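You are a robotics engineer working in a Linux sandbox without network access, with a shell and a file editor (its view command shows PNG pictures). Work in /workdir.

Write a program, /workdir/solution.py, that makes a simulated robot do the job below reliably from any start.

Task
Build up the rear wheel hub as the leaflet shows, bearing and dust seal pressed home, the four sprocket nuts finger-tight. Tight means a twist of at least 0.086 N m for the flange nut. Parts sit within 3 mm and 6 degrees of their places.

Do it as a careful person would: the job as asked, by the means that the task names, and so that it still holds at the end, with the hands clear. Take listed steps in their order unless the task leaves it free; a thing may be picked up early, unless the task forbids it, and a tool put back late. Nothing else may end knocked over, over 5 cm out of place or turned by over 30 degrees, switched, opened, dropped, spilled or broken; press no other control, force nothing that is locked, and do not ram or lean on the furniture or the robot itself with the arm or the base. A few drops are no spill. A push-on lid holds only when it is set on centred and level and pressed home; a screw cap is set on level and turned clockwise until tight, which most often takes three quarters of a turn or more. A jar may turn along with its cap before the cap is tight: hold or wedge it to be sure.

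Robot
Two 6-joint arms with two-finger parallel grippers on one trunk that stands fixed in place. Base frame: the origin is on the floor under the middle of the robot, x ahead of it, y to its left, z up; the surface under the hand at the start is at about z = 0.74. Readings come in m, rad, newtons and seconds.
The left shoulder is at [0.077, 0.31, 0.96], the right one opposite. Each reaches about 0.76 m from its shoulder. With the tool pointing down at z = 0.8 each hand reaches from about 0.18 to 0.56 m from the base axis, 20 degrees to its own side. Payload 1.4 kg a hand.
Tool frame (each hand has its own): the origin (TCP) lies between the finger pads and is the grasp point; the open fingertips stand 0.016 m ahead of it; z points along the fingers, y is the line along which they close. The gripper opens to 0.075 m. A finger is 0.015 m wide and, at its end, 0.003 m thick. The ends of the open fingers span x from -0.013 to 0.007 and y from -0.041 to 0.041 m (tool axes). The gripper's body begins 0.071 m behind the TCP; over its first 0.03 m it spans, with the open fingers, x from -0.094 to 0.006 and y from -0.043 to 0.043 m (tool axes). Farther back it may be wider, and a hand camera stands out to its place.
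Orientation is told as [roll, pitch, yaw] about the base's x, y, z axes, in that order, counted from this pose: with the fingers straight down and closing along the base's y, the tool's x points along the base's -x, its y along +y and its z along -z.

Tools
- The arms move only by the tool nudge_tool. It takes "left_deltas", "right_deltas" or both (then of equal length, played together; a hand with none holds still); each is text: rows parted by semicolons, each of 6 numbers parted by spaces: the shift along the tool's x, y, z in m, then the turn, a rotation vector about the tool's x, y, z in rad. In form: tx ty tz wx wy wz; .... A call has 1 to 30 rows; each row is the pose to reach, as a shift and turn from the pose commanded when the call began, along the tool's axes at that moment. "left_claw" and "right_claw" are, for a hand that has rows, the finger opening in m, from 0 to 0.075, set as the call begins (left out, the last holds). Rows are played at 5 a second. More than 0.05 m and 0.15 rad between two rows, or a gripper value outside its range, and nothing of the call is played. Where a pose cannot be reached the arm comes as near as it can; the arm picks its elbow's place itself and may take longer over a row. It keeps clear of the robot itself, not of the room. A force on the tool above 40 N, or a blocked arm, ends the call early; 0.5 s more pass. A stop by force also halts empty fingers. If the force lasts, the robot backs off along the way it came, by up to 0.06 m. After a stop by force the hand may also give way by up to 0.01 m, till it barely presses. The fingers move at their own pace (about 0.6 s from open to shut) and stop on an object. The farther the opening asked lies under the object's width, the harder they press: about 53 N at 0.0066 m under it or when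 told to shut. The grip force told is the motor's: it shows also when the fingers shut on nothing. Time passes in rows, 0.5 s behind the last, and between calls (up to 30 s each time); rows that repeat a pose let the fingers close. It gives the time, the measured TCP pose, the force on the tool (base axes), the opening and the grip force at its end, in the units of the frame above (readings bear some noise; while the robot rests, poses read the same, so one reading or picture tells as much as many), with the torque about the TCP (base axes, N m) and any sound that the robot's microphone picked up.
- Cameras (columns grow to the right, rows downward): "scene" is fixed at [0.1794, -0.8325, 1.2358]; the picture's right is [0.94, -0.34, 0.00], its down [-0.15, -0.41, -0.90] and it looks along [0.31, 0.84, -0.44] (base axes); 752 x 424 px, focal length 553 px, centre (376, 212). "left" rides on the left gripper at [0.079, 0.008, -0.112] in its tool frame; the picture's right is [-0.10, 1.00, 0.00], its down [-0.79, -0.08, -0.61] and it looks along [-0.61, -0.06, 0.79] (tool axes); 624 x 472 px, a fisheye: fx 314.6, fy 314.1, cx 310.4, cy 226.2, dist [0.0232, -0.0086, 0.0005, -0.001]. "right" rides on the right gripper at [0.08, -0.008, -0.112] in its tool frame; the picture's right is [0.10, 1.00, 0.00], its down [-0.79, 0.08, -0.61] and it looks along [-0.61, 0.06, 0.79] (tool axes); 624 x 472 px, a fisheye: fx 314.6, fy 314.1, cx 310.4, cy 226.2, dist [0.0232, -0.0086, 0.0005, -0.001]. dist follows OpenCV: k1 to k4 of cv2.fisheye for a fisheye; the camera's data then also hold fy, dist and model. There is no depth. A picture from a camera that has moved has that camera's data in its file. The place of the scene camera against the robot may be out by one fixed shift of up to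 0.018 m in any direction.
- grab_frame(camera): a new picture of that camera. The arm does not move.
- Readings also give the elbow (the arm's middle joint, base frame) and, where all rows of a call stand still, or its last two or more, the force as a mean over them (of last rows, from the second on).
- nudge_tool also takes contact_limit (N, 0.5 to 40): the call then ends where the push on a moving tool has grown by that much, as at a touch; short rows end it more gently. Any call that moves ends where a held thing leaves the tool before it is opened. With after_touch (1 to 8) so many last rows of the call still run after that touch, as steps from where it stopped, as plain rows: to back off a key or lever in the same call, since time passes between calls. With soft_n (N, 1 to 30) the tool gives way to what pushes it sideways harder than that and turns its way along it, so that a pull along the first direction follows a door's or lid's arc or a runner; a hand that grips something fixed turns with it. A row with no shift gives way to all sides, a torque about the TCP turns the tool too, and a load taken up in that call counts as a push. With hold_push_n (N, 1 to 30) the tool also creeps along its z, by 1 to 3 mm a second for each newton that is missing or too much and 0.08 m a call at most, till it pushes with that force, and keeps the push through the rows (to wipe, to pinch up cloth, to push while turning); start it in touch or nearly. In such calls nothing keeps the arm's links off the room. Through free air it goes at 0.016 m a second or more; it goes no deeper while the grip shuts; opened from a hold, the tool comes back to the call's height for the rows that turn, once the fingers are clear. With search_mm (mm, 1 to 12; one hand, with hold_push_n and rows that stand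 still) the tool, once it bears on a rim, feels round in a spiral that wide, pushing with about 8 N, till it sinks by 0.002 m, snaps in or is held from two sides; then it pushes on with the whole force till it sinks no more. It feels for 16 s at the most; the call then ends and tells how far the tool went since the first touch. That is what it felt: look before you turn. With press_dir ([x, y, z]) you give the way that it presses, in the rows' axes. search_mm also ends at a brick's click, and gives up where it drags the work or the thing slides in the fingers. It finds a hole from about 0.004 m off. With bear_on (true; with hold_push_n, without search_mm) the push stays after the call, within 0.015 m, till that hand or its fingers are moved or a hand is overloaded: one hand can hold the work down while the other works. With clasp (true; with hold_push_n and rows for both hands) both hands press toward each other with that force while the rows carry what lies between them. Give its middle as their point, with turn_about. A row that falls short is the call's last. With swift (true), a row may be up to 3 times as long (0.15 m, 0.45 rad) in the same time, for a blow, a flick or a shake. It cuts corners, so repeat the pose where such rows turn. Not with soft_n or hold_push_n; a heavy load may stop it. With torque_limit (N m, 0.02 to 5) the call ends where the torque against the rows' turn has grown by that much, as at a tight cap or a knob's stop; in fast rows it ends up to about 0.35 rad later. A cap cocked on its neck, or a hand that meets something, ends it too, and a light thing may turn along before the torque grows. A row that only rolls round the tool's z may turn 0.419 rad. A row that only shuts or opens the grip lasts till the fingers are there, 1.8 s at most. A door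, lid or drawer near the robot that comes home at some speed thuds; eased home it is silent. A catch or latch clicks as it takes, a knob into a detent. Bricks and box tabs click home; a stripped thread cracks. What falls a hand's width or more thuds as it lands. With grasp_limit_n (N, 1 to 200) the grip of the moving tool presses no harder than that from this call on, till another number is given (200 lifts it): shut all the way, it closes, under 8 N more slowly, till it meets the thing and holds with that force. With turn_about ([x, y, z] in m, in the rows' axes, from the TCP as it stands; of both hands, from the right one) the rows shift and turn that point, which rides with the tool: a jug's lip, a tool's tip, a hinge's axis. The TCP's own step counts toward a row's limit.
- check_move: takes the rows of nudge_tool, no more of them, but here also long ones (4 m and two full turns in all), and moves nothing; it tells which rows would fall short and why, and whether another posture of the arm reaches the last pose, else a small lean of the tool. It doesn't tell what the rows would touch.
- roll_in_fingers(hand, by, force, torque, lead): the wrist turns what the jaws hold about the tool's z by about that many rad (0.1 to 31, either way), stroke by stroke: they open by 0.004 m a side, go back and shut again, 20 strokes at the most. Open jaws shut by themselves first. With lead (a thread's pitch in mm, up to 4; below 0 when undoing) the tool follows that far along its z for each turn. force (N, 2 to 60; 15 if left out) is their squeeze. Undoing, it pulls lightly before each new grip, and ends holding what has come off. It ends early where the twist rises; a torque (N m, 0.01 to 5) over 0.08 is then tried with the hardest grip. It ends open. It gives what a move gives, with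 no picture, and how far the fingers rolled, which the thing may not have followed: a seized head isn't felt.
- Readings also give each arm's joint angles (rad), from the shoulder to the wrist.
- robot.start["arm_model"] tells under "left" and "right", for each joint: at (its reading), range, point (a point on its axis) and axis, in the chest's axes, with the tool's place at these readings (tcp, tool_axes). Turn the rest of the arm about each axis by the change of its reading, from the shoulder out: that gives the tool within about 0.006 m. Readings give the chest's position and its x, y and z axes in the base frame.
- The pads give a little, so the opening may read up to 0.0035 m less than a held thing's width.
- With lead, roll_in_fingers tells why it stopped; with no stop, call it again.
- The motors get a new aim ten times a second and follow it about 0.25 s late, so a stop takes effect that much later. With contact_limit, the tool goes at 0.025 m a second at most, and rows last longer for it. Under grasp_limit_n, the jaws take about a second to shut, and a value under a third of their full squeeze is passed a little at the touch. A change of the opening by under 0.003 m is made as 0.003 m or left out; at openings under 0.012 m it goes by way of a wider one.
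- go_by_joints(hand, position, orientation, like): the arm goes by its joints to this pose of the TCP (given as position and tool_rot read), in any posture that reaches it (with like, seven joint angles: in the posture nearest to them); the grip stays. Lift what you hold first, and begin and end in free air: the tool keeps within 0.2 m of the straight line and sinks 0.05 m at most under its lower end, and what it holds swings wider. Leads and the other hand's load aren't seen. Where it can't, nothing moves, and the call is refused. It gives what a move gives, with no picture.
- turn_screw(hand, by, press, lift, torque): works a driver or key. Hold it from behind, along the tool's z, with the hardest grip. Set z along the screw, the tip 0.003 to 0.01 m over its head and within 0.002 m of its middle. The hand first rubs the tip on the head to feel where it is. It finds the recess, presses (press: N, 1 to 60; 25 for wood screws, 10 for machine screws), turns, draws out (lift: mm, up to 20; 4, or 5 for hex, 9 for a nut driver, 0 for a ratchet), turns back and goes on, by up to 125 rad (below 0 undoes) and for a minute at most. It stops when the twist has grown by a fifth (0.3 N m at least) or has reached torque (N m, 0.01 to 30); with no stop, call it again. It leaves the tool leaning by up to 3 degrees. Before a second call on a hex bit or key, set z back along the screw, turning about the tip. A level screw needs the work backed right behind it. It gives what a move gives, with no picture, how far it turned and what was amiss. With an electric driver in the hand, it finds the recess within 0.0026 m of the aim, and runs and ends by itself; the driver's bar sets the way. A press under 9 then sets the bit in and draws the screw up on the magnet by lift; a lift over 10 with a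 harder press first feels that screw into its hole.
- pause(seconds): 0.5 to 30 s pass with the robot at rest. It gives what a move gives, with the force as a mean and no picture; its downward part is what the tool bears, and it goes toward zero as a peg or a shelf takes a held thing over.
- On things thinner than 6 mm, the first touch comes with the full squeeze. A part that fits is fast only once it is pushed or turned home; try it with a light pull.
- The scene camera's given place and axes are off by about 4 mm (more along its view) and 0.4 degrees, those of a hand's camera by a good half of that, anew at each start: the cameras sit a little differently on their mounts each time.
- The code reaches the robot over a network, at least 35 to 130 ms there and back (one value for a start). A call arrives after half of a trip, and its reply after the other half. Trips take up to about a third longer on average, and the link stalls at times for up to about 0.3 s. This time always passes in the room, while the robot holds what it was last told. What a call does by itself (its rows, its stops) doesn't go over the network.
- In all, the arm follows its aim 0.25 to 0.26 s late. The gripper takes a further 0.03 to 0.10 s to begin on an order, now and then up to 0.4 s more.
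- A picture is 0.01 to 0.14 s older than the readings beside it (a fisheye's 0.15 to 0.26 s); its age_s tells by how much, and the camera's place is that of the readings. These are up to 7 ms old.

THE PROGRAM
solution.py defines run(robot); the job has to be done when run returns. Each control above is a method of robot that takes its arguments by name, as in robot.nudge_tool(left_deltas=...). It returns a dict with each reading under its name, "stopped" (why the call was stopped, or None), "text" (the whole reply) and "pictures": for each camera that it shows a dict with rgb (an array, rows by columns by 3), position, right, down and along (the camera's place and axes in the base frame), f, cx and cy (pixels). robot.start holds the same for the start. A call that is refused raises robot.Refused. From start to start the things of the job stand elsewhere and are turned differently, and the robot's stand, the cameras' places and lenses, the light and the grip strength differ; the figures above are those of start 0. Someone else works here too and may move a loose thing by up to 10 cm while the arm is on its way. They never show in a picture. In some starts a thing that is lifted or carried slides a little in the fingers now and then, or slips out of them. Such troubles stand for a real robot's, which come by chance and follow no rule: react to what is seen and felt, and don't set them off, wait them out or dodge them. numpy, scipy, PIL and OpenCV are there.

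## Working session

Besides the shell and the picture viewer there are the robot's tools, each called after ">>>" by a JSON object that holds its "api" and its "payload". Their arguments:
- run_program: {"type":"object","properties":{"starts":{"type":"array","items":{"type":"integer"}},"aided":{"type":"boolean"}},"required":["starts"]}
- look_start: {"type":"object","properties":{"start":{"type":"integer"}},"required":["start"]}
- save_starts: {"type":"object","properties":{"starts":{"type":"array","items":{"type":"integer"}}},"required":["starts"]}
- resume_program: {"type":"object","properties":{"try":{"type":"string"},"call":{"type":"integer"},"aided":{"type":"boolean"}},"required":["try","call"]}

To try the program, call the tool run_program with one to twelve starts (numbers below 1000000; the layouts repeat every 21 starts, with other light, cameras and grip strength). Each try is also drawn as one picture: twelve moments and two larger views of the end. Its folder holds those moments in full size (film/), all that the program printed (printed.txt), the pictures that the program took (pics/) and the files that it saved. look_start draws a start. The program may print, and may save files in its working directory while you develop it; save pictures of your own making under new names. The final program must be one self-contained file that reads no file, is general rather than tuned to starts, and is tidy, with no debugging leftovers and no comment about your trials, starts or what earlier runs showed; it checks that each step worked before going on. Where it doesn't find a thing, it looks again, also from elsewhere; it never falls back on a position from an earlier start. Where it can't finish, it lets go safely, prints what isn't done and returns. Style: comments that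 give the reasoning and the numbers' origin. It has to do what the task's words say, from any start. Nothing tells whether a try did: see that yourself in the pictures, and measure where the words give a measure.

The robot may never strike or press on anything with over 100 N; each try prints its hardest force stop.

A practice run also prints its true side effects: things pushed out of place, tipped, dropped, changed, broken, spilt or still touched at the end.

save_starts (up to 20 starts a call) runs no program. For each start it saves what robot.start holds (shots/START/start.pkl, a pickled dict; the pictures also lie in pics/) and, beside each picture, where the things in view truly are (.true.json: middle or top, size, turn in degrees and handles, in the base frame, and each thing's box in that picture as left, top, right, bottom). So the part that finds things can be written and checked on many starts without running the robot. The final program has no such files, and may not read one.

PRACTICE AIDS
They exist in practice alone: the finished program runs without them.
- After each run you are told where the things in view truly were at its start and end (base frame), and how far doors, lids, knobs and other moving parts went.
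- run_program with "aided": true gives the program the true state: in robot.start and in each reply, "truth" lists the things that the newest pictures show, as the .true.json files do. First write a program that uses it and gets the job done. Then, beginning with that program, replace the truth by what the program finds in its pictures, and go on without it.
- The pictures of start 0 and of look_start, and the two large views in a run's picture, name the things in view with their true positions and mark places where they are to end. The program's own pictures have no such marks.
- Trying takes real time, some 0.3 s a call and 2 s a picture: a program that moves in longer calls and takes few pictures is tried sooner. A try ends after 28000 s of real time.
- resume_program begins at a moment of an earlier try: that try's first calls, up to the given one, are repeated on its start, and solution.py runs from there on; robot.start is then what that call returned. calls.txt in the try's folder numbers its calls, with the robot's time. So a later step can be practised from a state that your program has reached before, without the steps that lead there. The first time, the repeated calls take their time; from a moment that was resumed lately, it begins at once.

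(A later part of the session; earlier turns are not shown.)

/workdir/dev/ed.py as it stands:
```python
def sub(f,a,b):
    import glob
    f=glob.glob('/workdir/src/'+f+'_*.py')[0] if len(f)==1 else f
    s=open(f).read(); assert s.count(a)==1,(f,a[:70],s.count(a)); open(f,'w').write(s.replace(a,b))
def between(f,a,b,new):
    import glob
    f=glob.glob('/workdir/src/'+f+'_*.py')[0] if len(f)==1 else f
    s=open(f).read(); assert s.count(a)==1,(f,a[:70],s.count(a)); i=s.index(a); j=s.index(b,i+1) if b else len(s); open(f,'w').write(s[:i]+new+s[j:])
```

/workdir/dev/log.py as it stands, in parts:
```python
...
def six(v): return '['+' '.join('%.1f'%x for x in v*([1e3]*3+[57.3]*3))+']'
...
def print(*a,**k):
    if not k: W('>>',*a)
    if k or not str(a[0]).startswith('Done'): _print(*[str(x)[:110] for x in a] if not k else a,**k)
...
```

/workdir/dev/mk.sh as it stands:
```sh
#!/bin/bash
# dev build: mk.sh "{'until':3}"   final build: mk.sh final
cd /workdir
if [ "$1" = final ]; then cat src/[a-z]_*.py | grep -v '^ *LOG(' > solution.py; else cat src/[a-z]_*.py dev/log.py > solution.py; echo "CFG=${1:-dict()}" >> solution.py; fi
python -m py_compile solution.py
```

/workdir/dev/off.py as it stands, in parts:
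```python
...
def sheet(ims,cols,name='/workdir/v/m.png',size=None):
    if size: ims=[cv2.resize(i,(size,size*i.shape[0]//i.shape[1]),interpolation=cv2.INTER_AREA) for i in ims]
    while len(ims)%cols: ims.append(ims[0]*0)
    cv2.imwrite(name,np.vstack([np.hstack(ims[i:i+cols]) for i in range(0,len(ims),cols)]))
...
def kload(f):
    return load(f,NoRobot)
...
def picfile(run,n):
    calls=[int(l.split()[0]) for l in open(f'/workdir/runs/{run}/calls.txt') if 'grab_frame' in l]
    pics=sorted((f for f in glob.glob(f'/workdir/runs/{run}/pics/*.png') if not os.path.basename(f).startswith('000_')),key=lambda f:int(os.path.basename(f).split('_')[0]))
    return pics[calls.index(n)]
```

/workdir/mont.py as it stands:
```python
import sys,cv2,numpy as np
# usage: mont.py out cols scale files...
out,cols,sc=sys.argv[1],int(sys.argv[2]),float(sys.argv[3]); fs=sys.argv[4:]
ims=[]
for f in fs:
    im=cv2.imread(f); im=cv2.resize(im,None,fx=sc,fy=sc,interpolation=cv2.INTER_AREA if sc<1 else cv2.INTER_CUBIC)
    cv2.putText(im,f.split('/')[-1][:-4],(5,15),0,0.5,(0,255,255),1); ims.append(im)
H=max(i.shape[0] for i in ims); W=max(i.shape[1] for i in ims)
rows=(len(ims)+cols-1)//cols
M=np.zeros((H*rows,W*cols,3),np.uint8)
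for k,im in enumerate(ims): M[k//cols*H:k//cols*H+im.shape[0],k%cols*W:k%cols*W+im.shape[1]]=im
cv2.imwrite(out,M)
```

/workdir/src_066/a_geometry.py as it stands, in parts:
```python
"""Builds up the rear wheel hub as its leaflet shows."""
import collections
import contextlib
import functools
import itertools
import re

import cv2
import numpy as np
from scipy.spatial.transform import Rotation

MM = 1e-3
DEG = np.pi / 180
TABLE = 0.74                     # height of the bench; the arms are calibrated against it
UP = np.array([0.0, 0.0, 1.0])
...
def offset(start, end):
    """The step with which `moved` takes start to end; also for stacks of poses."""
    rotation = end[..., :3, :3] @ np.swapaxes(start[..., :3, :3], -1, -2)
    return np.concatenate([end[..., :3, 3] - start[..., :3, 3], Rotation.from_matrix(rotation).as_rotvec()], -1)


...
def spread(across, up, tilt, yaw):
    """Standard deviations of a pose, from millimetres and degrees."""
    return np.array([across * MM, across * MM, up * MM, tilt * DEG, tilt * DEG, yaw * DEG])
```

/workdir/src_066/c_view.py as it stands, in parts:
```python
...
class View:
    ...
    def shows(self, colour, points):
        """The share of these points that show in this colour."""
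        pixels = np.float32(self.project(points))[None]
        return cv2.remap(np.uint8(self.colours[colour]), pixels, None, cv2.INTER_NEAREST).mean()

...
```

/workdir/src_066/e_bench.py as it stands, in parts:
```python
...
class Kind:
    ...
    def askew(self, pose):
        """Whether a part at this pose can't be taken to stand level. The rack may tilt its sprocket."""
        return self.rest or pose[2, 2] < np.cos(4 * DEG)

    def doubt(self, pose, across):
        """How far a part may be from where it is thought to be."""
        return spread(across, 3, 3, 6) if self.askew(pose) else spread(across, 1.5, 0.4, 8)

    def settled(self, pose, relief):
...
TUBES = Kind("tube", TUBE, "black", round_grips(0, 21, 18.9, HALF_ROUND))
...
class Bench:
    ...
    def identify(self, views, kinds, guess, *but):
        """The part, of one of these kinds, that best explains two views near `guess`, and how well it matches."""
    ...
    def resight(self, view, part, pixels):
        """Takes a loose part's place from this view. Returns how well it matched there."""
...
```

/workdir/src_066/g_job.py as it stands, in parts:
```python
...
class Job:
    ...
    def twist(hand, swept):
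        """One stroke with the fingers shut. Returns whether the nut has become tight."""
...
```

```bash
cd /workdir; grep -B6 -A10 "Setback" runs/066_start213/log.txt | grep -v "miss\|gauge" | cut -c1-150 | sed -n 14,75p
```

```text
#111 t244 identify tube [494.3 318.5] -> 0 [ 84. -31.] [0.77, 0.21] TRUE ('[-6.3 -1.5 -0.7]', 0, 'h34')
#119 t252 grip w17.7 m 0.67 off [0.2 -0.1 0.9 0.1 -0.4 -6.0]
--
#423 t710 sight damper m 0.73 moved [-1.4 0.2 2.8 0.0 0.0 0.2] z 2.8
#425 t712 sight damper m 0.74 moved [-0.4 1.1 2.9 0.0 0.0 0.5] z 2.9
#427 t715 grip w31.7 m 0.74 off [-1.6 4.8 -1.1 0.9 -0.3 1.3]
#436 t732 fetch damper right lean 0.00 cost 0.42 [522.4 -42.1] -> [483.4 -150.6]
#444 t749 sight damper m 0.80 moved [2.2 -3.1 -1.0 0.0 0.0 -1.6] z -1.0
#444 t749 >> Setback: the damper has to be taken another way
#445 t750 fetch damper right lean 0.21 cost 0.79 [524.6 -45.2] -> [483.8 -149.9]
#453 t765 sight damper m 0.79 moved [0.5 2.6 -1.8 0.0 0.0 0.2] z -1.8
#459 t772 grip w29.9 m 0.75 off [0.0 -0.1 3.7 1.0 -0.1 0.5]
#463 t779   held m 0.73 slid [0.4 -0.7 0.7 -0.7 -0.3 -0.1]
--
#752 t1462 lag 0.125 0.0395 0.28
#758 t1468 height nut 1.0 tilt 1.6 m 0.82 TRUE-est [1.2 0.4 -0.1] h12
#758 t1468 >> Done: nut 2
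#758 t1468 CHECKPOINT 12
#759 t1471 fetch nut right lean 0.00 cost 0.45 [533.5 -247.5] -> [425.5 -150.0]
#766 t1482 sight nut m 0.37 moved [0.0 0.0 -0.0 -0.0 -0.0 -0.0] z -0.0
#766 t1482 >> Setback: the nut isn't where it was
#770 t1487 identify nut [532.5 -250.0] -> 0 [52. 17.  3.] [0.75, 0.58, 0.43] TRUE ('[-4.5 2.0 0.0]', 0, 'h12')
#770 t1487 patch nut [532.5 -250.0] s 0.74 m 0.75
#770 t1487 find nut [ 0.534 -0.247] []
#770 t1487 fetch nut right lean 0.00 cost 0.54 [533.2 -248.5] -> [425.0 -149.9]
#776 t1499 identify nut [533.2 -248.5] -> 0 [41. -5. 11.] [0.63, 0.25, 0.49] TRUE ('[-5.2 0.5 -0.2]', 0, 'h12')
#776 t1499 >> Setback: the nut has to be taken another way
#777 t1501 fetch nut right lean 0.00 cost 0.70 [532.7 -249.9] -> [425.6 -150.5]
#784 t1513 sight nut m 0.29 moved [0.0 0.0 -0.1 0.0 0.0 0.0] z -0.1
#784 t1513 >> Setback: the nut isn't where it was
#788 t1518 patch nut [535.0 -252.5] s 0.38 m 0.63
#788 t1518 find nut [ 0.533 -0.25 ] []
#788 t1518 fetch nut right lean 0.00 cost 0.47 [533.0 -250.9] -> [425.9 -150.2]
#801 t1538 grip w13.8 m 0.00 off [-0.6 0.9 0.6 0.2 0.0 0.3]
#810 t1551 touch -1.196
--
#894 t1815 identify nut [722.5 80.0] -> 1 [28. 29. 14.] [0.58, 0.57, 0.53] TRUE ('[-16.5 6.0 0.0]', 0, 'h12')
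#894 t1815 patch nut [722.5 80.0] s 0.68 m 0.57
#894 t1815 find nut [0.715 0.091] []
#894 t1815 ferry nut left lean 0.91 cost 2.07 [710.9 84.4] -> [480.0 -0.0]
#898 t1821 identify nut [710.9 84.4] -> 0 [62. 28. 47.] [0.67, 0.51, 0.65] TRUE ('[-4.9 1.6 0.8]', 0, 'h12')
#898 t1821 >> Setback: the nut lies otherwise than it seemed to
#899 t1823 rake nut [ 0.013  0.92  -1.   ] 0.6935
#903 t1831 sight nut m 0.64 moved [-4.7 5.2 0.5 0.0 0.0 -1.3] z 0.5
#914 t1851 identify nut [655.0 102.5] -> 0 [40. 25. 14.] [0.69, 0.59, 0.53] TRUE ('[-4.0 1.5 0.0]', 0, 'h12')
#914 t1851 patch nut [655.0 102.5] s 0.71 m 0.69
#914 t1851 find nut [0.655 0.109] []
#914 t1851 ferry nut left lean 0.77 cost 1.37 [657.2 102.0] -> [460.0 -20.0]
#917 t1856 identify nut [657.2 102.0] -> 0 [61. 27. -3.] [0.66, 0.48, 0.38] TRUE ('[-6.2 2.0 -0.1]', 0, 'h12')
--
#1100 t2262 CHECKPOINT 15
#1101 t2265 >> Done: bearing still fast
#1101 t2265 CHECKPOINT 16
#1102 t2266 ferry collar left lean 0.91 cost 1.81 [753.2 249.9] -> [440.0 -20.0]
#1108 t2279 sight collar m 0.57 moved [-0.1 0.1 0.3 0.0 0.0 2.0] z 0.3
#1110 t2282 sight collar m 0.55 moved [0.4 1.4 0.5 0.0 0.0 6.3] z 0.5
#1110 t2282 >> Setback: the collar has to be taken another way
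#1111 t2283 ferry collar left lean 0.91 cost 2.10 [753.4 251.4] -> [440.0 -20.0]
#1115 t2290 sight collar m 0.59 moved [-0.4 0.2 0.2 0.0 0.0 -3.1] z 0.2
#1117 t2292 sight collar m 0.52 moved [-1.0 0.5 1.4 0.0 0.0 -0.8] z 1.4
#1119 t2294 sight collar m 0.39 moved [0.0 0.0 1.4 0.0 0.0 0.0] z 1.4
#1121 t2296 grip w21.6 m 0.50 off [-0.5 -0.0 -0.3 0.3 -0.1 -0.0]
```

```bash
cd /workdir; ls runs/066_start213/d | awk -F_ '$1>=764 && $1<=812' | tr '\n' ' '; python mont.py /workdir/v/m.png 4 0.7 $(ls runs/066_start213/d/{0766,0776,0784,0795,0797,0799,0801,0805}_*.jpg 2>/dev/null | head -8); grep -A22 "^#788 t1518 fetch" runs/066_start213/log.txt | cut -c1-130
```

```text
0766_sight.jpg 0770_identify-250.jpg 0776_identify-248.jpg 0776_sight.jpg 0784_sight.jpg 0801_grip.jpg 0805_gauge.jpg 0807_gauge.jpg 0810_gauge.jpg 0812_gauge.jpg #788 t1518 fetch nut right lean 0.00 cost 0.47 [533.0 -250.9] -> [425.9 -150.2]
#799 t1535 miss [-0.3 0.3 0.5 0.1 0.0 0.1]
#801 t1538 grip w13.8 m 0.00 off [-0.6 0.9 0.6 0.2 0.0 0.3]
#805 t1546 gauge [-0.1 1.3 55.3 -0.0 -0.2 0.5] m 0.58 0.68 w13.8 TRUE-est [0.1 -1.5 1.9] h12
#807 t1548 gauge [7.2 0.2 46.6 -0.0 -0.2 -0.0] m 0.63 0.69 w13.8 TRUE-est [1.2 -0.6 1.9] h12
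#810 t1551 gauge [7.1 0.0 39.8 0.0 -0.3 0.9] m 0.64 0.67 w13.8 TRUE-est [1.1 -0.6 1.6] h12
#810 t1551 touch -1.196
#812 t1554 gauge [0.1 0.1 46.9 0.1 0.5 0.4] m 0.66 0.69 w13.8 TRUE-est [1.1 0.3 0.4] h13
#815 t1557 gauge [-0.1 -0.5 38.2 -0.1 0.4 1.3] m 0.70 0.69 w14.0 TRUE-est [0.9 -0.2 0.1] h13
#820 t1562 height nut 9.1 tilt 0.6 m 0.84 TRUE-est [1.0 0.4 -0.1] h12
#825 t1580 stroke 1 0.008668 [-0.4 -1.6 -2.9 -0.1 0.6 -0.3]
#827 t1589 stroke 2 0.008251 [0.2 -1.5 -1.6 -0.2 0.4 -0.3]
#829 t1599 stroke 3 0.007834 [-0.8 0.4 -0.7 -0.2 0.5 -0.4]
#830 t1599 height nut 7.4 tilt 0.8 m 0.81 TRUE-est [0.9 -0.6 -0.7] h12
#832 t1612 stroke 4 0.007018 [-0.1 -0.2 -0.5 -0.1 0.6 -0.2]
#834 t1622 stroke 5 0.006601 [0.7 0.1 -0.2 -0.2 0.6 -0.4]
#836 t1632 stroke 6 0.006185 [-0.5 -0.7 -0.5 -0.1 0.5 -0.4]
#837 t1632 height nut 6.2 tilt 1.3 m 0.84 TRUE-est [0.4 0.8 -0.5] h12
#839 t1644 stroke 7 0.005807 [-0.3 0.9 0.9 -0.1 0.4 -0.1]
#841 t1654 stroke 8 0.00539 [-0.3 0.0 0.3 0.0 0.3 -0.4]
#843 t1664 stroke 9 0.004973 [0.7 -0.1 0.2 -0.2 0.2 -0.3]
#844 t1664 height nut 5.3 tilt 1.7 m 0.85 TRUE-est [0.6 1.0 -0.3] h12
#846 t1677 stroke 10 0.004886 [0.1 0.2 -0.4 -0.2 0.3 -0.3]
```

View /workdir/v/m.png

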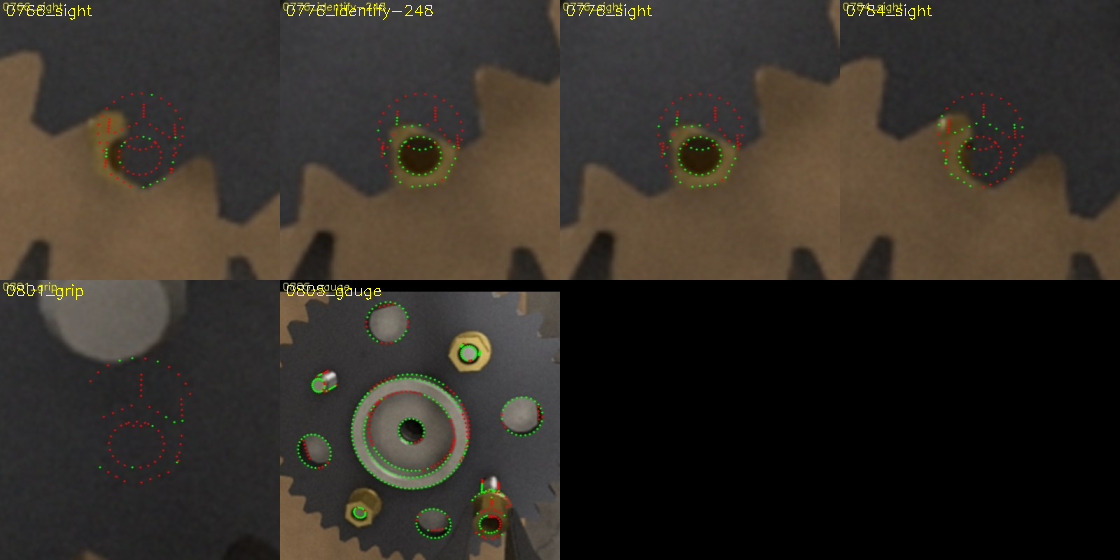

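```bash
cd /workdir; python - <<'E'
exec(open('dev/ed.py').read())
sub('e','''        """How far a part may be from where it is thought to be."""
        return spread(across, 3, 3, 6) if self.askew(pose) else spread(across, 1.5, 0.4, 8)
''','''        """How far a part may be from where it is thought to be. A round one keeps the turn that it has been given."""
        return spread(across, 3, 3, 6) if self.askew(pose) else spread(across, 1.5, 0.4, 8 if self.turns else 0.1)
''')
sub('a','''"""Builds up the rear wheel hub as its leaflet shows."""
''','''"""Builds up the rear wheel hub as its leaflet shows.

The order is: distance tube, bearing, four dampers, carrier, sprocket, four nuts, dust seal, collar.

The arms are soft, and read their poses some degrees off. So they are first calibrated on the hub, and all fine work is
done by eye: a hand's camera sees the held part and the hub in one picture, and models of both are fitted to its edges.
Each step ends with a check: a height that is seen or felt, a push fit's snap, a nut's twist. A step that fails raises
a Setback, and is begun again from what is then seen.

Lengths are in metres, angles in radians and forces in newtons, unless MM, DEG or a comment says otherwise. The sizes
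of arms and hands come from the robot's description, those of the parts are measured on them. Tolerances follow from
the parts' play in their places, and from the 0.5 mm that a pixel covers at the fingertips.
"""
''')
E
dev/mk.sh final; python dev/lint.py; dev/mk.sh "dict()"; python - <<'E'
import sys; sys.argv=['x']
exec(open('/workdir/dev/off.py').read())
S=kload(sorted(glob.glob('/workdir/runs/066_start213/k/*identify318.pkl')+glob.glob('/workdir/runs/066_start213/k/*identify31*.pkl'))[0]); b=Bench(); b.parts=S['parts']
p,m=b.identify([S['view']],[TUBES],S['guess']); print(m,six(offset(S['guess'],p.pose))); print(b.resight(S['view'],p,20),six(offset(S['guess'],p.pose)))
E
```

```text
unused globals ['_']
unused defs []
unused attrs set()
long [] lines 2293
0.7427854043732078 [-0.6 1.8 0.5 -0.2 -0.3 -0.0]
0.6976124797208827 [-0.4 1.7 -0.0 -0.5 0.3 -0.0]
```

>>> {"api": "run_program", "payload": {"starts": [231,232,233,234,236,237,241,244,245,247,249,250], "aided": true}}

```text
start 231: the program ran to its end; ended at 2069 s after 1017 calls; force stops 0; side effects: none; picture: runs/067_start231/film.png
truly, at the start (base frame, m): rear wheel hub middle [0.508, -0.075, 0.771], turned -90.0 degrees; black distance tube middle [0.596, 0.179, 0.757], turned 103.0 degrees; rubber damper middle [0.36, -0.022, 0.751], turned 45.0 degrees; rubber damper middle [0.44, 0.303, 0.751], turned -37.0 degrees; rubber damper middle [0.588, 0.266, 0.751], turned -96.0 degrees; rubber damper middle [0.492, 0.192, 0.751], turned 77.0 degrees; sprocket carrier middle [0.383, -0.255, 0.761], turned -160.0 degrees; chain sprocket middle [0.574, -0.279, 0.752], turned -68.0 degrees; silver axle collar middle [0.619, -0.077, 0.751], turned 1.0 degrees; wheel bearing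 middle [0.407, 0.089, 0.746], turned 108.0 degrees; green dust seal middle [0.534, 0.118, 0.744], turned -27.0 degrees; flange nut middle [0.623, -0.032, 0.746], turned 98.0 degrees; flange nut middle [0.401, -0.134, 0.746], turned 1.0 degrees; flange nut middle [0.663, -0.138, 0.746], turned 136.0 degrees; flange nut middle [0.443, -0.374, 0.746], turned -75.0 degrees
truly, at the end (base frame, m): rear wheel hub middle [0.355, -0.015, 0.771], turned -93.0 degrees; sprocket carrier middle [0.354, -0.014, 0.806], turned -93.0 degrees; chain sprocket middle [0.353, -0.014, 0.813], turned -93.0 degrees; silver axle collar middle [0.353, -0.014, 0.826], turned 31.0 degrees; green dust seal middle [0.354, -0.014, 0.819], turned 11.0 degrees; flange nut middle [0.32, -0.045, 0.822], turned -173.0 degrees; flange nut middle [0.323, 0.019, 0.822], turned 83.0 degrees; flange nut middle [0.387, 0.016, 0.822], turned -168.0 degrees; flange nut middle [0.384, -0.048, 0.822], turned 4.0 degrees
ALL DONE t=2069

start 232: the program ran to its end; ended at 2014 s after 955 calls; force stops 0; side effects: none; picture: runs/067_start232/film.png
truly, at the start (base frame, m): rear wheel hub middle [0.521, 0.033, 0.771], turned -78.0 degrees; black distance tube middle [0.593, 0.425, 0.757], turned -112.0 degrees; rubber damper middle [0.681, 0.281, 0.751], turned 113.0 degrees; rubber damper middle [0.461, 0.378, 0.751], turned -100.0 degrees; rubber damper middle [0.574, 0.218, 0.751], turned -31.0 degrees; rubber damper middle [0.379, 0.303, 0.751], turned 126.0 degrees; sprocket carrier middle [0.553, -0.446, 0.761], turned -38.0 degrees; chain sprocket middle [0.572, -0.225, 0.752], turned -65.0 degrees; silver axle collar middle [0.646, 0.121, 0.751], turned 52.0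 degrees; wheel bearing middle [0.345, -0.14, 0.746], turned 74.0 degrees; green dust seal middle [0.385, 0.142, 0.744], turned -129.0 degrees; flange nut middle [0.422, -0.252, 0.746], turned -15.0 degrees; flange nut middle [0.411, -0.344, 0.746], turned -28.0 degrees; flange nut middle [0.393, -0.145, 0.746], turned 106.0 degrees; flange nut middle [0.367, -0.293, 0.746], turned 66.0 degrees
truly, at the end (base frame, m): rear wheel hub middle [0.385, -0.025, 0.771], turned -79.0 degrees; sprocket carrier middle [0.385, -0.025, 0.806], turned -79.0 degrees; chain sprocket middle [0.385, -0.026, 0.813], turned -79.0 degrees; silver axle collar middle [0.385, -0.025, 0.826], turned 4.0 degrees; green dust seal middle [0.385, -0.025, 0.819], turned -128.0 degrees; flange nut middle [0.411, 0.012, 0.822], turned 61.0 degrees; flange nut middle [0.36, -0.062, 0.822], turned 59.0 degrees; flange nut middle [0.422, -0.05, 0.822], turned -125.0 degrees; flange nut middle [0.348, 0.001, 0.822], turned -173.0 degrees
ALL DONE t=2014

start 233: the program ran to its end; ended at 2398 s after 1149 calls; force stops 0; side effects: none; picture: runs/067_start233/film.png
truly, at the start (base frame, m): rear wheel hub middle [0.55, -0.037, 0.771], turned 75.0 degrees; black distance tube middle [0.425, -0.118, 0.757], turned -39.0 degrees; rubber damper middle [0.539, 0.143, 0.751], turned -64.0 degrees; rubber damper middle [0.408, 0.24, 0.751], turned -116.0 degrees; rubber damper middle [0.71, 0.139, 0.751], turned -166.0 degrees; rubber damper middle [0.612, 0.241, 0.751], turned 137.0 degrees; sprocket carrier middle [0.485, -0.26, 0.761], turned -86.0 degrees; chain sprocket middle [0.654, -0.28, 0.752], turned -77.0 degrees; silver axle collar middle [0.623,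 0.109, 0.751], turned 10.0 degrees; wheel bearing middle [0.434, 0.122, 0.746], turned 176.0 degrees; green dust seal middle [0.399, -0.036, 0.744], turned 143.0 degrees; flange nut middle [0.703, -0.476, 0.746], turned -3.0 degrees; flange nut middle [0.506, -0.432, 0.746], turned 85.0 degrees; flange nut middle [0.491, -0.533, 0.746], turned 161.0 degrees; flange nut middle [0.391, -0.178, 0.746], turned 130.0 degrees
truly, at the end (base frame, m): rear wheel hub middle [0.411, -0.073, 0.771], turned 72.0 degrees; sprocket carrier middle [0.411, -0.073, 0.806], turned -19.0 degrees; chain sprocket middle [0.411, -0.074, 0.813], turned -109.0 degrees; silver axle collar middle [0.411, -0.073, 0.826], turned 4.0 degrees; green dust seal middle [0.411, -0.073, 0.819], turned 141.0 degrees; flange nut middle [0.451, -0.053, 0.822], turned 111.0 degrees; flange nut middle [0.391, -0.032, 0.822], turned 178.0 degrees; flange nut middle [0.43, -0.113, 0.822], turned -10.0 degrees; flange nut middle [0.37, -0.092, 0.822], turned -71.0 degrees
Setback: the damper doesn't line up
ALL DONE t=2398

start 234: the program ran to its end; ended at 2343 s after 1165 calls; force stops 0; side effects: none; picture: runs/067_start234/film.png
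truly, at the start (base frame, m): rear wheel hub middle [0.648, 0.052, 0.771], turned -172.0 degrees; black distance tube middle [0.511, 0.258, 0.757], turned 60.0 degrees; rubber damper middle [0.687, 0.421, 0.751], turned 26.0 degrees; rubber damper middle [0.513, 0.17, 0.751], turned 8.0 degrees; rubber damper middle [0.606, 0.227, 0.751], turned -144.0 degrees; rubber damper middle [0.556, 0.368, 0.751], turned 145.0 degrees; sprocket carrier middle [0.468, -0.155, 0.761], turned 86.0 degrees; chain sprocket middle [0.663, -0.239, 0.75], turned -74.0 degrees; silver axle collar middle [0.743, 0.25, 0.751], turned 21.0 degrees; wheel bearing middle [0.475, 0.077, 0.746], turned -12.0 degrees; green dust seal middle [0.441, 0.205, 0.744], turned 75.0 degrees; flange nut middle [0.528, -0.248, 0.746], turned 128.0 degrees; flange nut middle [0.464, 0.018, 0.746], turned -167.0 degrees; flange nut middle [0.762, 0.066, 0.746], turned 103.0 degrees; flange nut middle [0.535, -0.349, 0.746], turned -96.0 degrees
truly, at the end (base frame, m): rear wheel hub middle [0.452, -0.185, 0.771], turned -174.0 degrees; sprocket carrier middle [0.453, -0.185, 0.806], turned 96.0 degrees; chain sprocket middle [0.454, -0.184, 0.813], turned -174.0 degrees; silver axle collar middle [0.453, -0.185, 0.826], turned -124.0 degrees; green dust seal middle [0.453, -0.185, 0.819], turned 124.0 degrees; flange nut middle [0.488, -0.213, 0.822], turned -146.0 degrees; flange nut middle [0.425, -0.22, 0.822], turned -25.0 degrees; flange nut middle [0.481, -0.15, 0.822], turned -139.0 degrees; flange nut middle [0.418, -0.156, 0.822], turned 43.0 degrees
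Setback: the nut has to be taken another way
Setback: the nut has to be taken another way
ALL DONE t=2343

start 236: the program ran to its end; ended at 2129 s after 1016 calls; force stops 0; side effects: none; picture: runs/067_start236/film.png
truly, at the start (base frame, m): rear wheel hub middle [0.563, 0.045, 0.771], turned -100.0 degrees; black distance tube middle [0.474, 0.208, 0.757], turned 139.0 degrees; rubber damper middle [0.624, 0.205, 0.751], turned 102.0 degrees; rubber damper middle [0.406, 0.164, 0.751], turned 101.0 degrees; rubber damper middle [0.696, 0.095, 0.751], turned 26.0 degrees; rubber damper middle [0.6, 0.433, 0.751], turned -124.0 degrees; sprocket carrier middle [0.479, -0.159, 0.761], turned -100.0 degrees; chain sprocket middle [0.658, -0.178, 0.752], turned -76.0 degrees; silver axle collar middle [0.738, 0.333, 0.751], turned 35.0 degrees; wheel bearing middle [0.431, -0.049, 0.746], turned 113.0 degrees; green dust seal middle [0.396, 0.058, 0.744], turned 120.0 degrees; flange nut middle [0.375, -0.26, 0.746], turned 37.0 degrees; flange nut middle [0.5, -0.335, 0.746], turned -115.0 degrees; flange nut middle [0.464, -0.252, 0.746], turned 73.0 degrees; flange nut middle [0.425, -0.265, 0.746], turned -15.0 degrees
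truly, at the end (base frame, m): rear wheel hub middle [0.419, -0.081, 0.771], turned -100.0 degrees; sprocket carrier middle [0.418, -0.08, 0.806], turned -100.0 degrees; chain sprocket middle [0.417, -0.08, 0.813], turned 170.0 degrees; silver axle collar middle [0.417, -0.08, 0.826], turned 10.0 degrees; green dust seal middle [0.418, -0.08, 0.819], turned 69.0 degrees; flange nut middle [0.392, -0.043, 0.822], turned 118.0 degrees; flange nut middle [0.381, -0.106, 0.822], turned -9.0 degrees; flange nut middle [0.455, -0.055, 0.822], turned 174.0 degrees; flange nut middle [0.443, -0.117, 0.822], turned 44.0 degrees
Setback: the sprocket slipped out of the fingers
Setback: the sprocket slipped out of the fingers
ALL DONE t=2129

start 237: the program ran to its end; ended at 883 s after 394 calls; force stops 0; side effects: none; picture: runs/067_start237/film.png
truly, at the start (base frame, m): rear wheel hub middle [0.583, -0.114, 0.771], turned -94.0 degrees; black distance tube middle [0.366, -0.111, 0.757], turned 47.0 degrees; rubber damper middle [0.45, -0.005, 0.751], turned -163.0 degrees; rubber damper middle [0.428, 0.191, 0.751], turned -27.0 degrees; rubber damper middle [0.565, 0.26, 0.751], turned -85.0 degrees; rubber damper middle [0.668, 0.102, 0.751], turned -152.0 degrees; sprocket carrier middle [0.414, -0.286, 0.761], turned -80.0 degrees; chain sprocket middle [0.653, -0.325, 0.752], turned -70.0 degrees; silver axle collar middle [0.578, 0.096, 0.751], turned -24.0 degrees; wheel bearing middle [0.404, -0.175, 0.746], turned 101.0 degrees; green dust seal middle [0.548, -0.311, 0.744], turned -120.0 degrees; flange nut middle [0.482, -0.427, 0.746], turned -109.0 degrees; flange nut middle [0.402, -0.561, 0.746], turned 136.0 degrees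; flange nut middle [0.657, -0.467, 0.746], turned -170.0 degrees; flange nut middle [0.434, -0.389, 0.746], turned 2.0 degrees
truly, at the end (base frame, m): rear wheel hub middle [0.38, -0.068, 0.771], turned -95.0 degrees; black distance tube middle [0.379, -0.069, 0.772], turned 40.0 degrees; rubber damper middle [0.355, -0.04, 0.789], turned 131.0 degrees; rubber damper middle [0.428, 0.191, 0.751], turned -27.0 degrees; rubber damper middle [0.565, 0.26, 0.751], turned -85.0 degrees; rubber damper middle [0.668, 0.102, 0.751], turned -152.0 degrees; sprocket carrier middle [0.414, -0.286, 0.761], turned -80.0 degrees; chain sprocket middle [0.653, -0.325, 0.752], turned -70.0 degrees; silver axle collar middle [0.578, 0.096, 0.751], turned -24.0 degrees; wheel bearing middle [0.38, -0.068, 0.796], turned -174.0 degrees; green dust seal middle [0.548, -0.311, 0.744], turned -120.0 degrees; flange nut middle [0.482, -0.427, 0.746], turned -109.0 degrees; flange nut middle [0.402, -0.561, 0.746], turned 136.0 degrees; flange nut middle [0.657, -0.467, 0.746], turned -170.0 degrees; flange nut middle [0.434, -0.389, 0.746], turned 2.0 degrees
Setback: the hub isn't where it was
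Setback: the hub has to be taken another way
Setback: the hub isn't where it was
Setback: the hub isn't where it was
Setback: the hub isn't where it was
Setback: the hub isn't where it was
Setback: the hub isn't where it was
Setback: the hub isn't where it was
Setback: the hub isn't where it was
Setback: the hub isn't where it was
Setback: the hub isn't where it was
Setback: the hub isn't where it was
Setback: the hub isn't where it was
Setback: the hub isn't where it was
Not done: damper 2 t=883

start 241: the program ran to its end; ended at 2052 s after 960 calls; force stops 0; side effects: none; picture: runs/067_start241/film.png
truly, at the start (base frame, m): rear wheel hub middle [0.542, -0.06, 0.771], turned 41.0 degrees; black distance tube middle [0.428, 0.109, 0.757], turned 77.0 degrees; rubber damper middle [0.546, 0.214, 0.751], turned 106.0 degrees; rubber damper middle [0.36, 0.316, 0.751], turned -164.0 degrees; rubber damper middle [0.497, 0.113, 0.751], turned 130.0 degrees; rubber damper middle [0.653, 0.266, 0.751], turned -169.0 degrees; sprocket carrier middle [0.399, -0.262, 0.761], turned 166.0 degrees; chain sprocket middle [0.598, -0.271, 0.752], turned -70.0 degrees; silver axle collar middle [0.375, 0.135, 0.751], turned 44.0 degrees; wheel bearing middle [0.367, -0.127, 0.746], turned -58.0 degrees; green dust seal middle [0.517, 0.334, 0.744], turned -63.0 degrees; flange nut middle [0.447, -0.473, 0.746], turned 53.0 degrees; flange nut middle [0.494, -0.415, 0.746], turned 69.0 degrees; flange nut middle [0.364, 0.005, 0.746], turned -97.0 degrees; flange nut middle [0.569, -0.47, 0.746], turned -3.0 degrees
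truly, at the end (base frame, m): rear wheel hub middle [0.385, -0.09, 0.771], turned 40.0 degrees; sprocket carrier middle [0.384, -0.089, 0.806], turned -140.0 degrees; chain sprocket middle [0.384, -0.089, 0.813], turned -140.0 degrees; silver axle collar middle [0.383, -0.089, 0.826], turned -96.0 degrees; green dust seal middle [0.384, -0.089, 0.819], turned 141.0 degrees; flange nut middle [0.428, -0.093, 0.822], turned 167.0 degrees; flange nut middle [0.339, -0.085, 0.822], turned 175.0 degrees; flange nut middle [0.38, -0.134, 0.822], turned -135.0 degrees; flange nut middle [0.388, -0.044, 0.822], turned 119.0 degrees
Setback: the damper isn't where it was
ALL DONE t=2052

start 244: the program ran to its end; ended at 2223 s after 1107 calls; force stops 0; side effects: none; picture: runs/067_start244/film.png
truly, at the start (base frame, m): rear wheel hub middle [0.671, 0.026, 0.771], turned -178.0 degrees; black distance tube middle [0.447, 0.062, 0.757], turned -25.0 degrees; rubber damper middle [0.539, 0.187, 0.751], turned -172.0 degrees; rubber damper middle [0.477, 0.268, 0.751], turned -82.0 degrees; rubber damper middle [0.693, 0.194, 0.751], turned 100.0 degrees; rubber damper middle [0.756, 0.315, 0.751], turned -160.0 degrees; sprocket carrier middle [0.525, -0.174, 0.761], turned -87.0 degrees; chain sprocket middle [0.703, -0.175, 0.752], turned -70.0 degrees; silver axle collar middle [0.615, 0.317, 0.751], turned 51.0 degrees; wheel bearing middle [0.448, 0.116, 0.746], turned 55.0 degrees; green dust seal middle [0.498, 0.009, 0.744], turned 0.0 degrees; flange nut middle [0.459, -0.065, 0.746], turned -103.0 degrees; flange nut middle [0.455, -0.309, 0.746], turned 27.0 degrees; flange nut middle [0.498, -0.077, 0.746], turned -84.0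 degrees; flange nut middle [0.525, -0.32, 0.746], turned -148.0 degrees
truly, at the end (base frame, m): rear wheel hub middle [0.462, -0.185, 0.771], turned 144.0 degrees; sprocket carrier middle [0.461, -0.184, 0.806], turned -127.0 degrees; chain sprocket middle [0.461, -0.183, 0.813], turned 53.0 degrees; silver axle collar middle [0.461, -0.184, 0.826], turned -32.0 degrees; green dust seal middle [0.461, -0.184, 0.819], turned -113.0 degrees; flange nut middle [0.468, -0.228, 0.822], turned -92.0 degrees; flange nut middle [0.417, -0.19, 0.822], turned 96.0 degrees; flange nut middle [0.455, -0.139, 0.822], turned -18.0 degrees; flange nut middle [0.506, -0.177, 0.822], turned -85.0 degrees
Setback: the hand doesn't reach that far
ALL DONE t=2223

start 245: the program ran to its end; ended at 2045 s after 981 calls; force stops 0; side effects: none; picture: runs/067_start245/film.png
truly, at the start (base frame, m): rear wheel hub middle [0.437, -0.022, 0.771], turned 85.0 degrees; black distance tube middle [0.658, -0.04, 0.757], turned 81.0 degrees; rubber damper middle [0.589, -0.012, 0.751], turned -77.0 degrees; rubber damper middle [0.363, 0.117, 0.751], turned 66.0 degrees; rubber damper middle [0.661, 0.222, 0.751], turned 94.0 degrees; rubber damper middle [0.377, 0.248, 0.751], turned -32.0 degrees; sprocket carrier middle [0.376, -0.305, 0.761], turned -176.0 degrees; chain sprocket middle [0.603, -0.275, 0.752], turned -70.0 degrees; silver axle collar middle [0.541, 0.221, 0.751], turned -49.0 degrees; wheel bearing middle [0.605, 0.095, 0.746], turned 173.0 degrees; green dust seal middle [0.526, 0.1, 0.744], turned -96.0 degrees; flange nut middle [0.41, -0.487, 0.746], turned 126.0 degrees; flange nut middle [0.556, -0.422, 0.746], turned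 -23.0 degrees; flange nut middle [0.467, -0.313, 0.746], turned 56.0 degrees; flange nut middle [0.457, -0.411, 0.746], turned 3.0 degrees
truly, at the end (base frame, m): rear wheel hub middle [0.379, -0.014, 0.771], turned 85.0 degrees; sprocket carrier middle [0.379, -0.014, 0.806], turned -97.0 degrees; chain sprocket middle [0.379, -0.014, 0.813], turned -97.0 degrees; silver axle collar middle [0.379, -0.013, 0.826], turned -71.0 degrees; green dust seal middle [0.379, -0.014, 0.819], turned -155.0 degrees; flange nut middle [0.351, 0.022, 0.822], turned -113.0 degrees; flange nut middle [0.414, 0.014, 0.822], turned 1.0 degrees; flange nut middle [0.407, -0.049, 0.822], turned 116.0 degrees; flange nut middle [0.344, -0.042, 0.822], turned 121.0 degrees
Setback: the grip on the nut is 0.0 mm wide
ALL DONE t=2045

start 247: the program ran to its end; ended at 2431 s after 1184 calls; force stops 0; side effects: none; picture: runs/067_start247/film.png
truly, at the start (base frame, m): rear wheel hub middle [0.425, 0.01, 0.771], turned 167.0 degrees; black distance tube middle [0.333, 0.169, 0.757], turned -63.0 degrees; rubber damper middle [0.462, 0.199, 0.751], turned -113.0 degrees; rubber damper middle [0.698, 0.246, 0.751], turned -103.0 degrees; rubber damper middle [0.593, -0.018, 0.751], turned -162.0 degrees; rubber damper middle [0.573, 0.344, 0.751], turned -156.0 degrees; sprocket carrier middle [0.433, -0.245, 0.761], turned -90.0 degrees; chain sprocket middle [0.603, -0.275, 0.752], turned -70.0 degrees; silver axle collar middle [0.556, 0.232, 0.751], turned 3.0 degrees; wheel bearing middle [0.6, -0.132, 0.746], turned 169.0 degrees; green dust seal middle [0.568, 0.079, 0.744], turned -123.0 degrees; flange nut middle [0.33, -0.29, 0.746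], turned -71.0 degrees; flange nut middle [0.406, -0.119, 0.746], turned 124.0 degrees; flange nut middle [0.502, -0.104, 0.746], turned 50.0 degrees; flange nut middle [0.469, -0.419, 0.746], turned 34.0 degrees
truly, at the end (base frame, m): rear wheel hub middle [0.358, -0.026, 0.771], turned 167.0 degrees; sprocket carrier middle [0.358, -0.026, 0.806], turned -14.0 degrees; chain sprocket middle [0.358, -0.025, 0.813], turned 76.0 degrees; silver axle collar middle [0.357, -0.026, 0.826], turned 138.0 degrees; green dust seal middle [0.358, -0.026, 0.819], turned -92.0 degrees; flange nut middle [0.334, 0.012, 0.822], turned 8.0 degrees; flange nut middle [0.396, -0.003, 0.822], turned -58.0 degrees; flange nut middle [0.319, -0.049, 0.822], turned 64.0 degrees; flange nut middle [0.381, -0.065, 0.822], turned 114.0 degrees
Setback: the damper has to be taken another way
Setback: the damper slipped out of the fingers
Setback: the damper slipped out of the fingers
Setback: the nut doesn't go in
ALL DONE t=2431

start 249: the program ran to its end; ended at 3686 s after 1339 calls; force stops 0; side effects: none; picture: runs/067_start249/film.png
truly, at the start (base frame, m): rear wheel hub middle [0.574, -0.022, 0.771], turned -168.0 degrees; black distance tube middle [0.541, 0.255, 0.757], turned 76.0 degrees; rubber damper middle [0.398, -0.134, 0.751], turned -115.0 degrees; rubber damper middle [0.369, 0.049, 0.751], turned -4.0 degrees; rubber damper middle [0.507, 0.354, 0.751], turned -157.0 degrees; rubber damper middle [0.483, 0.174, 0.751], turned 23.0 degrees; sprocket carrier middle [0.395, -0.271, 0.761], turned 95.0 degrees; chain sprocket middle [0.603, -0.275, 0.752], turned -70.0 degrees; silver axle collar middle [0.357, 0.229, 0.751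], turned -76.0 degrees; wheel bearing middle [0.43, -0.016, 0.746], turned 52.0 degrees; green dust seal middle [0.608, 0.161, 0.744], turned -102.0 degrees; flange nut middle [0.38, -0.403, 0.746], turned -91.0 degrees; flange nut middle [0.449, -0.439, 0.746], turned 86.0 degrees; flange nut middle [0.622, -0.493, 0.746], turned -82.0 degrees; flange nut middle [0.524, -0.501, 0.746], turned -40.0 degrees
truly, at the end (base frame, m): rear wheel hub middle [0.375, -0.08, 0.771], turned -166.0 degrees; rubber damper middle [0.407, -0.099, 0.789], turned -31.0 degrees; rubber damper middle [0.355, -0.112, 0.789], turned -121.0 degrees; rubber damper middle [0.342, -0.06, 0.789], turned 150.0 degrees; rubber damper middle [0.394, -0.048, 0.789], turned 59.0 degrees; sprocket carrier middle [0.362, -0.183, 0.787], turned 122.0 degrees; chain sprocket middle [0.603, -0.275, 0.752], turned -70.0 degrees; silver axle collar middle [0.357, 0.229, 0.751], turned -76.0 degrees; wheel bearing middle [0.375, -0.08, 0.796], turned 1.0 degrees; green dust seal middle [0.608, 0.161, 0.744], turned -102.0 degrees; flange nut middle [0.38, -0.403, 0.746], turned -91.0 degrees; flange nut middle [0.449, -0.439, 0.746], turned 86.0 degrees; flange nut middle [0.622, -0.493, 0.746], turned -82.0 degrees; flange nut middle [0.524, -0.501, 0.746], turned -40.0 degrees
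Setback: the carrier slipped out of the fingers
Setback: no carrier lies on the bench
Setback: no carrier lies on the bench
Setback: no carrier lies on the bench
Setback: no carrier lies on the bench
Setback: no carrier lies on the bench
Setback: no carrier lies on the bench
Setback: no carrier lies on the bench
Setback: no carrier lies on the bench
Setback: no carrier lies on the bench
Setback: no carrier lies on the bench
Setback: no carrier lies on the bench
Not done: carrier t=3686

start 250: the program ran to its end; ended at 2062 s after 951 calls; force stops 0; side effects: none; picture: runs/067_start250/film.png
truly, at the start (base frame, m): rear wheel hub middle [0.407, -0.015, 0.771], turned 0.0 degrees; black distance tube middle [0.483, 0.241, 0.757], turned -138.0 degrees; rubber damper middle [0.397, 0.28, 0.751], turned -27.0 degrees; rubber damper middle [0.742, 0.263, 0.751], turned 23.0 degrees; rubber damper middle [0.539, 0.121, 0.751], turned 96.0 degrees; rubber damper middle [0.543, -0.009, 0.751], turned 16.0 degrees; sprocket carrier middle [0.417, -0.23, 0.761], turned -71.0 degrees; chain sprocket middle [0.603, -0.225, 0.752], turned -70.0 degrees; silver axle collar middle [0.608, 0.148, 0.751], turned 170.0 degrees; wheel bearing middle [0.433, 0.13, 0.746], turned 49.0 degrees; green dust seal middle [0.652, -0.017, 0.744], turned -64.0 degrees; flange nut middle [0.408, -0.356, 0.746], turned 152.0 degrees; flange nut middle [0.471, -0.443, 0.746], turned 110.0 degrees; flange nut middle [0.591, -0.387, 0.746], turned 75.0 degrees; flange nut middle [0.405, -0.43, 0.746], turned 59.0 degrees
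truly, at the end (base frame, m): rear wheel hub middle [0.386, -0.022, 0.771], turned 0.0 degrees; sprocket carrier middle [0.385, -0.023, 0.806], turned -91.0 degrees; chain sprocket middle [0.384, -0.022, 0.813], turned -91.0 degrees; silver axle collar middle [0.385, -0.022, 0.826], turned -85.0 degrees; green dust seal middle [0.385, -0.023, 0.819], turned -11.0 degrees; flange nut middle [0.352, -0.054, 0.822], turned -117.0 degrees; flange nut middle [0.354, 0.01, 0.822], turned -111.0 degrees; flange nut middle [0.416, -0.055, 0.822], turned 54.0 degrees; flange nut middle [0.417, 0.009, 0.822], turned -179.0 degrees
Setback: the bearing isn't where it was
ALL DONE t=2062
```

```bash
cd /workdir; grep -A26 "CHECKPOINT 5" runs/067_start237/log.txt | cut -c1-150; echo; grep -A40 "CHECKPOINT 8" runs/067_start249/log.txt | cut -c1-170
```

```text
#295 t579 CHECKPOINT 5
#296 t580 fetch damper left lean 0.28 cost 0.30 [560.3 232.1] -> [393.8 -86.4]
#301 t592   base m 0.25 [-66.2 -55.1 1.8 -0.7 0.5 0.4]
#301 t592 >> Setback: the hub isn't where it was
#305 t605 fetch damper left lean 0.28 cost 0.30 [560.3 232.1] -> [391.3 -87.7]
#309 t617   YAW ERROR 23.6
#309 t617   base m 0.26 [-77.5 -29.9 1.1 -0.2 -0.7 24.1]
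#309 t617 >> Setback: the hub isn't where it was
#313 t630 fetch damper left lean 0.28 cost 0.30 [560.3 232.1] -> [391.3 -87.8]
#317 t642   base m 0.27 [-61.4 -53.4 1.0 -0.2 -0.5 1.1]
#317 t642 >> Setback: the hub isn't where it was
#321 t655 fetch damper left lean 0.28 cost 0.30 [560.3 232.1] -> [391.0 -87.8]
#325 t666   base m 0.26 [-61.0 -52.9 1.2 0.3 -0.5 1.1]
#325 t666 >> Setback: the hub isn't where it was
#329 t679 fetch damper left lean 0.28 cost 0.30 [560.3 232.1] -> [391.6 -87.5]
#333 t691   base m 0.28 [-61.3 -52.4 1.0 0.2 -0.8 1.1]
#333 t691 >> Setback: the hub isn't where it was
#337 t704 fetch damper left lean 0.28 cost 0.30 [560.3 232.1] -> [391.4 -87.6]
#341 t716   base m 0.26 [-68.5 -45.5 1.9 0.1 -0.0 -0.3]
#341 t716 >> Setback: the hub isn't where it was
#345 t729 fetch damper left lean 0.28 cost 0.30 [560.3 232.1] -> [391.3 -87.6]
#349 t741   base m 0.26 [-68.8 -45.3 1.7 -0.4 -0.0 -0.4]
#349 t741 >> Setback: the hub isn't where it was
#353 t754 fetch damper left lean 0.28 cost 0.30 [560.3 232.1] -> [391.3 -87.9]
#357 t766   base m 0.23 [-62.3 -53.6 1.3 -0.7 -0.2 0.8]
#357 t766 >> Setback: the hub isn't where it was
#361 t779 fetch damper left lean 0.28 cost 0.30 [560.3 232.1] -> [391.6 -87.8]

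#420 t717 CHECKPOINT 8
#421 t718 fetch carrier right lean 0.00 cost 0.02 [394.2 -271.4] -> [373.7 -79.8]
#429 t736 sight carrier m 0.80 moved [1.2 -2.6 0.8 0.0 0.0 -0.2] z 0.8
#431 t738 sight carrier m 0.78 moved [-1.7 1.8 1.2 0.0 0.0 0.2] z 1.2
#433 t741 miss [0.1 1.0 -1.0 -0.1 -0.0 -0.2]
#435 t743 grip w51.7 m 0.78 off [0.2 -0.2 -0.9 -0.3 -0.3 -0.1]
#437 t748   said: stopped in row 7 (right hand): the held thing left the tool; the commanded pose is now the measured one
#437 t748 >> Setback: the carrier slipped out of the fingers
#443 t754 patch carrier [382.5 -187.5] s 0.55 m 0.28
#443 t754 find carrier [ 0.395 -0.143] ['carrier']
#447 t763 patch carrier [367.5 -185.0] s 0.52 m 0.29
#447 t763 sight carrier m 0.30 moved [0.0 0.0 0.0 0.0 0.0 0.0] z 17.6
#447 t763 sight carrier m 0.24 moved [0.0 0.0 0.0 0.0 0.0 0.0] z 17.6
#447 t763 aloft carrier 0 s 0.59 [0.3  0.24] [355.3 -170.2 757.6] tilt 36 TRUE ('[6.7 -12.8 -38.6]', 52, 'h135')
#447 t763 sight carrier m 0.30 moved [0.0 0.0 0.0 0.0 0.0 0.0] z 17.6
#447 t763 sight carrier m 0.24 moved [0.0 0.0 0.0 0.0 0.0 0.0] z 17.6
#447 t763 aloft carrier 0 s 0.58 [0.3  0.24] [355.3 -170.2 757.6] tilt 36 TRUE ('[6.7 -12.8 -38.6]', 52, 'h135')
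#447 t763 sight carrier m 0.30 moved [0.0 0.0 0.0 0.0 0.0 0.0] z 16.8
#447 t763 sight carrier m 0.26 moved [0.0 0.0 0.0 0.0 0.0 0.0] z 16.8
#447 t763 aloft carrier 0 s 0.49 [0.3  0.26] [358.8 -171.9 756.8] tilt 33 TRUE ('[3.2 -11.1 -37.8]', 52, 'h135')
#447 t763 sight carrier m 0.32 moved [0.0 0.0 0.0 0.0 0.0 0.0] z 14.4
#447 t763 sight carrier m 0.28 moved [0.0 0.0 0.0 0.0 0.0 0.0] z 14.4
#447 t763 aloft carrier 0 s 0.44 [0.32 0.28] [364.5 -171.0 754.4] tilt 35 TRUE ('[-2.5 -12.0 -35.4]', 52, 'h135')
#447 t763 sight carrier m 0.34 moved [0.0 0.0 0.0 0.0 0.0 0.0] z 42.6
#447 t763 sight carrier m 0.23 moved [0.0 0.0 0.0 0.0 0.0 0.0] z 42.6
#447 t763 aloft carrier 0 s 0.41 [0.34 0.23] [369.4 -100.3 782.6] tilt 0 TRUE ('[-7.4 -82.7 -63.6]', 52, 'h135')
#447 t763 sight carrier m 0.28 moved [0.0 0.0 0.0 0.0 0.0 0.0] z 42.6
#447 t763 sight carrier m 0.26 moved [0.0 0.0 0.0 0.0 0.0 0.0] z 42.6
#447 t763 aloft carrier 0 s 0.40 [0.28 0.26] [368.6 -101.3 782.6] tilt 0 TRUE ('[-6.6 -81.7 -63.6]', 52, 'h135')
#449 t796 patch carrier [382.5 -187.5] s 0.55 m 0.29
#449 t796 find carrier [ 0.395 -0.143] ['carrier']
#451 t801 patch carrier [380.0 -187.5] s 0.53 m 0.28
#451 t801 patch carrier [700.0 -235.0] s 0.37 m 0.32
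#451 t801 find carrier [ 0.383 -0.188] ['carrier']
#454 t808 patch carrier [377.5 -187.5] s 0.55 m 0.27
#454 t808 patch carrier [700.0 -235.0] s 0.38 m 0.47
#454 t808 find carrier [ 0.4  -0.28] ['carrier']
#457 t816 patch carrier [370.0 -182.5] s 0.43 m 0.32
#457 t816 patch carrier [700.0 -235.0] s 0.38 m 0.32
#457 t816 find carrier [ 0.55 -0.12] ['carrier']
#462 t832 patch carrier [700.0 -237.5] s 0.36 m 0.47
```

```bash
cd /workdir; python - <<'E'
exec(open('/workdir/dev/off.py').read())
ims=[cv2.imread(picfile('067_start237',301)),cv2.imread(picfile('067_start237',305)),cv2.imread(picfile('067_start249',443)),cv2.imread(picfile('067_start249',447))]
sheet(ims,2,size=520)
E
```

```text
(no output)
```

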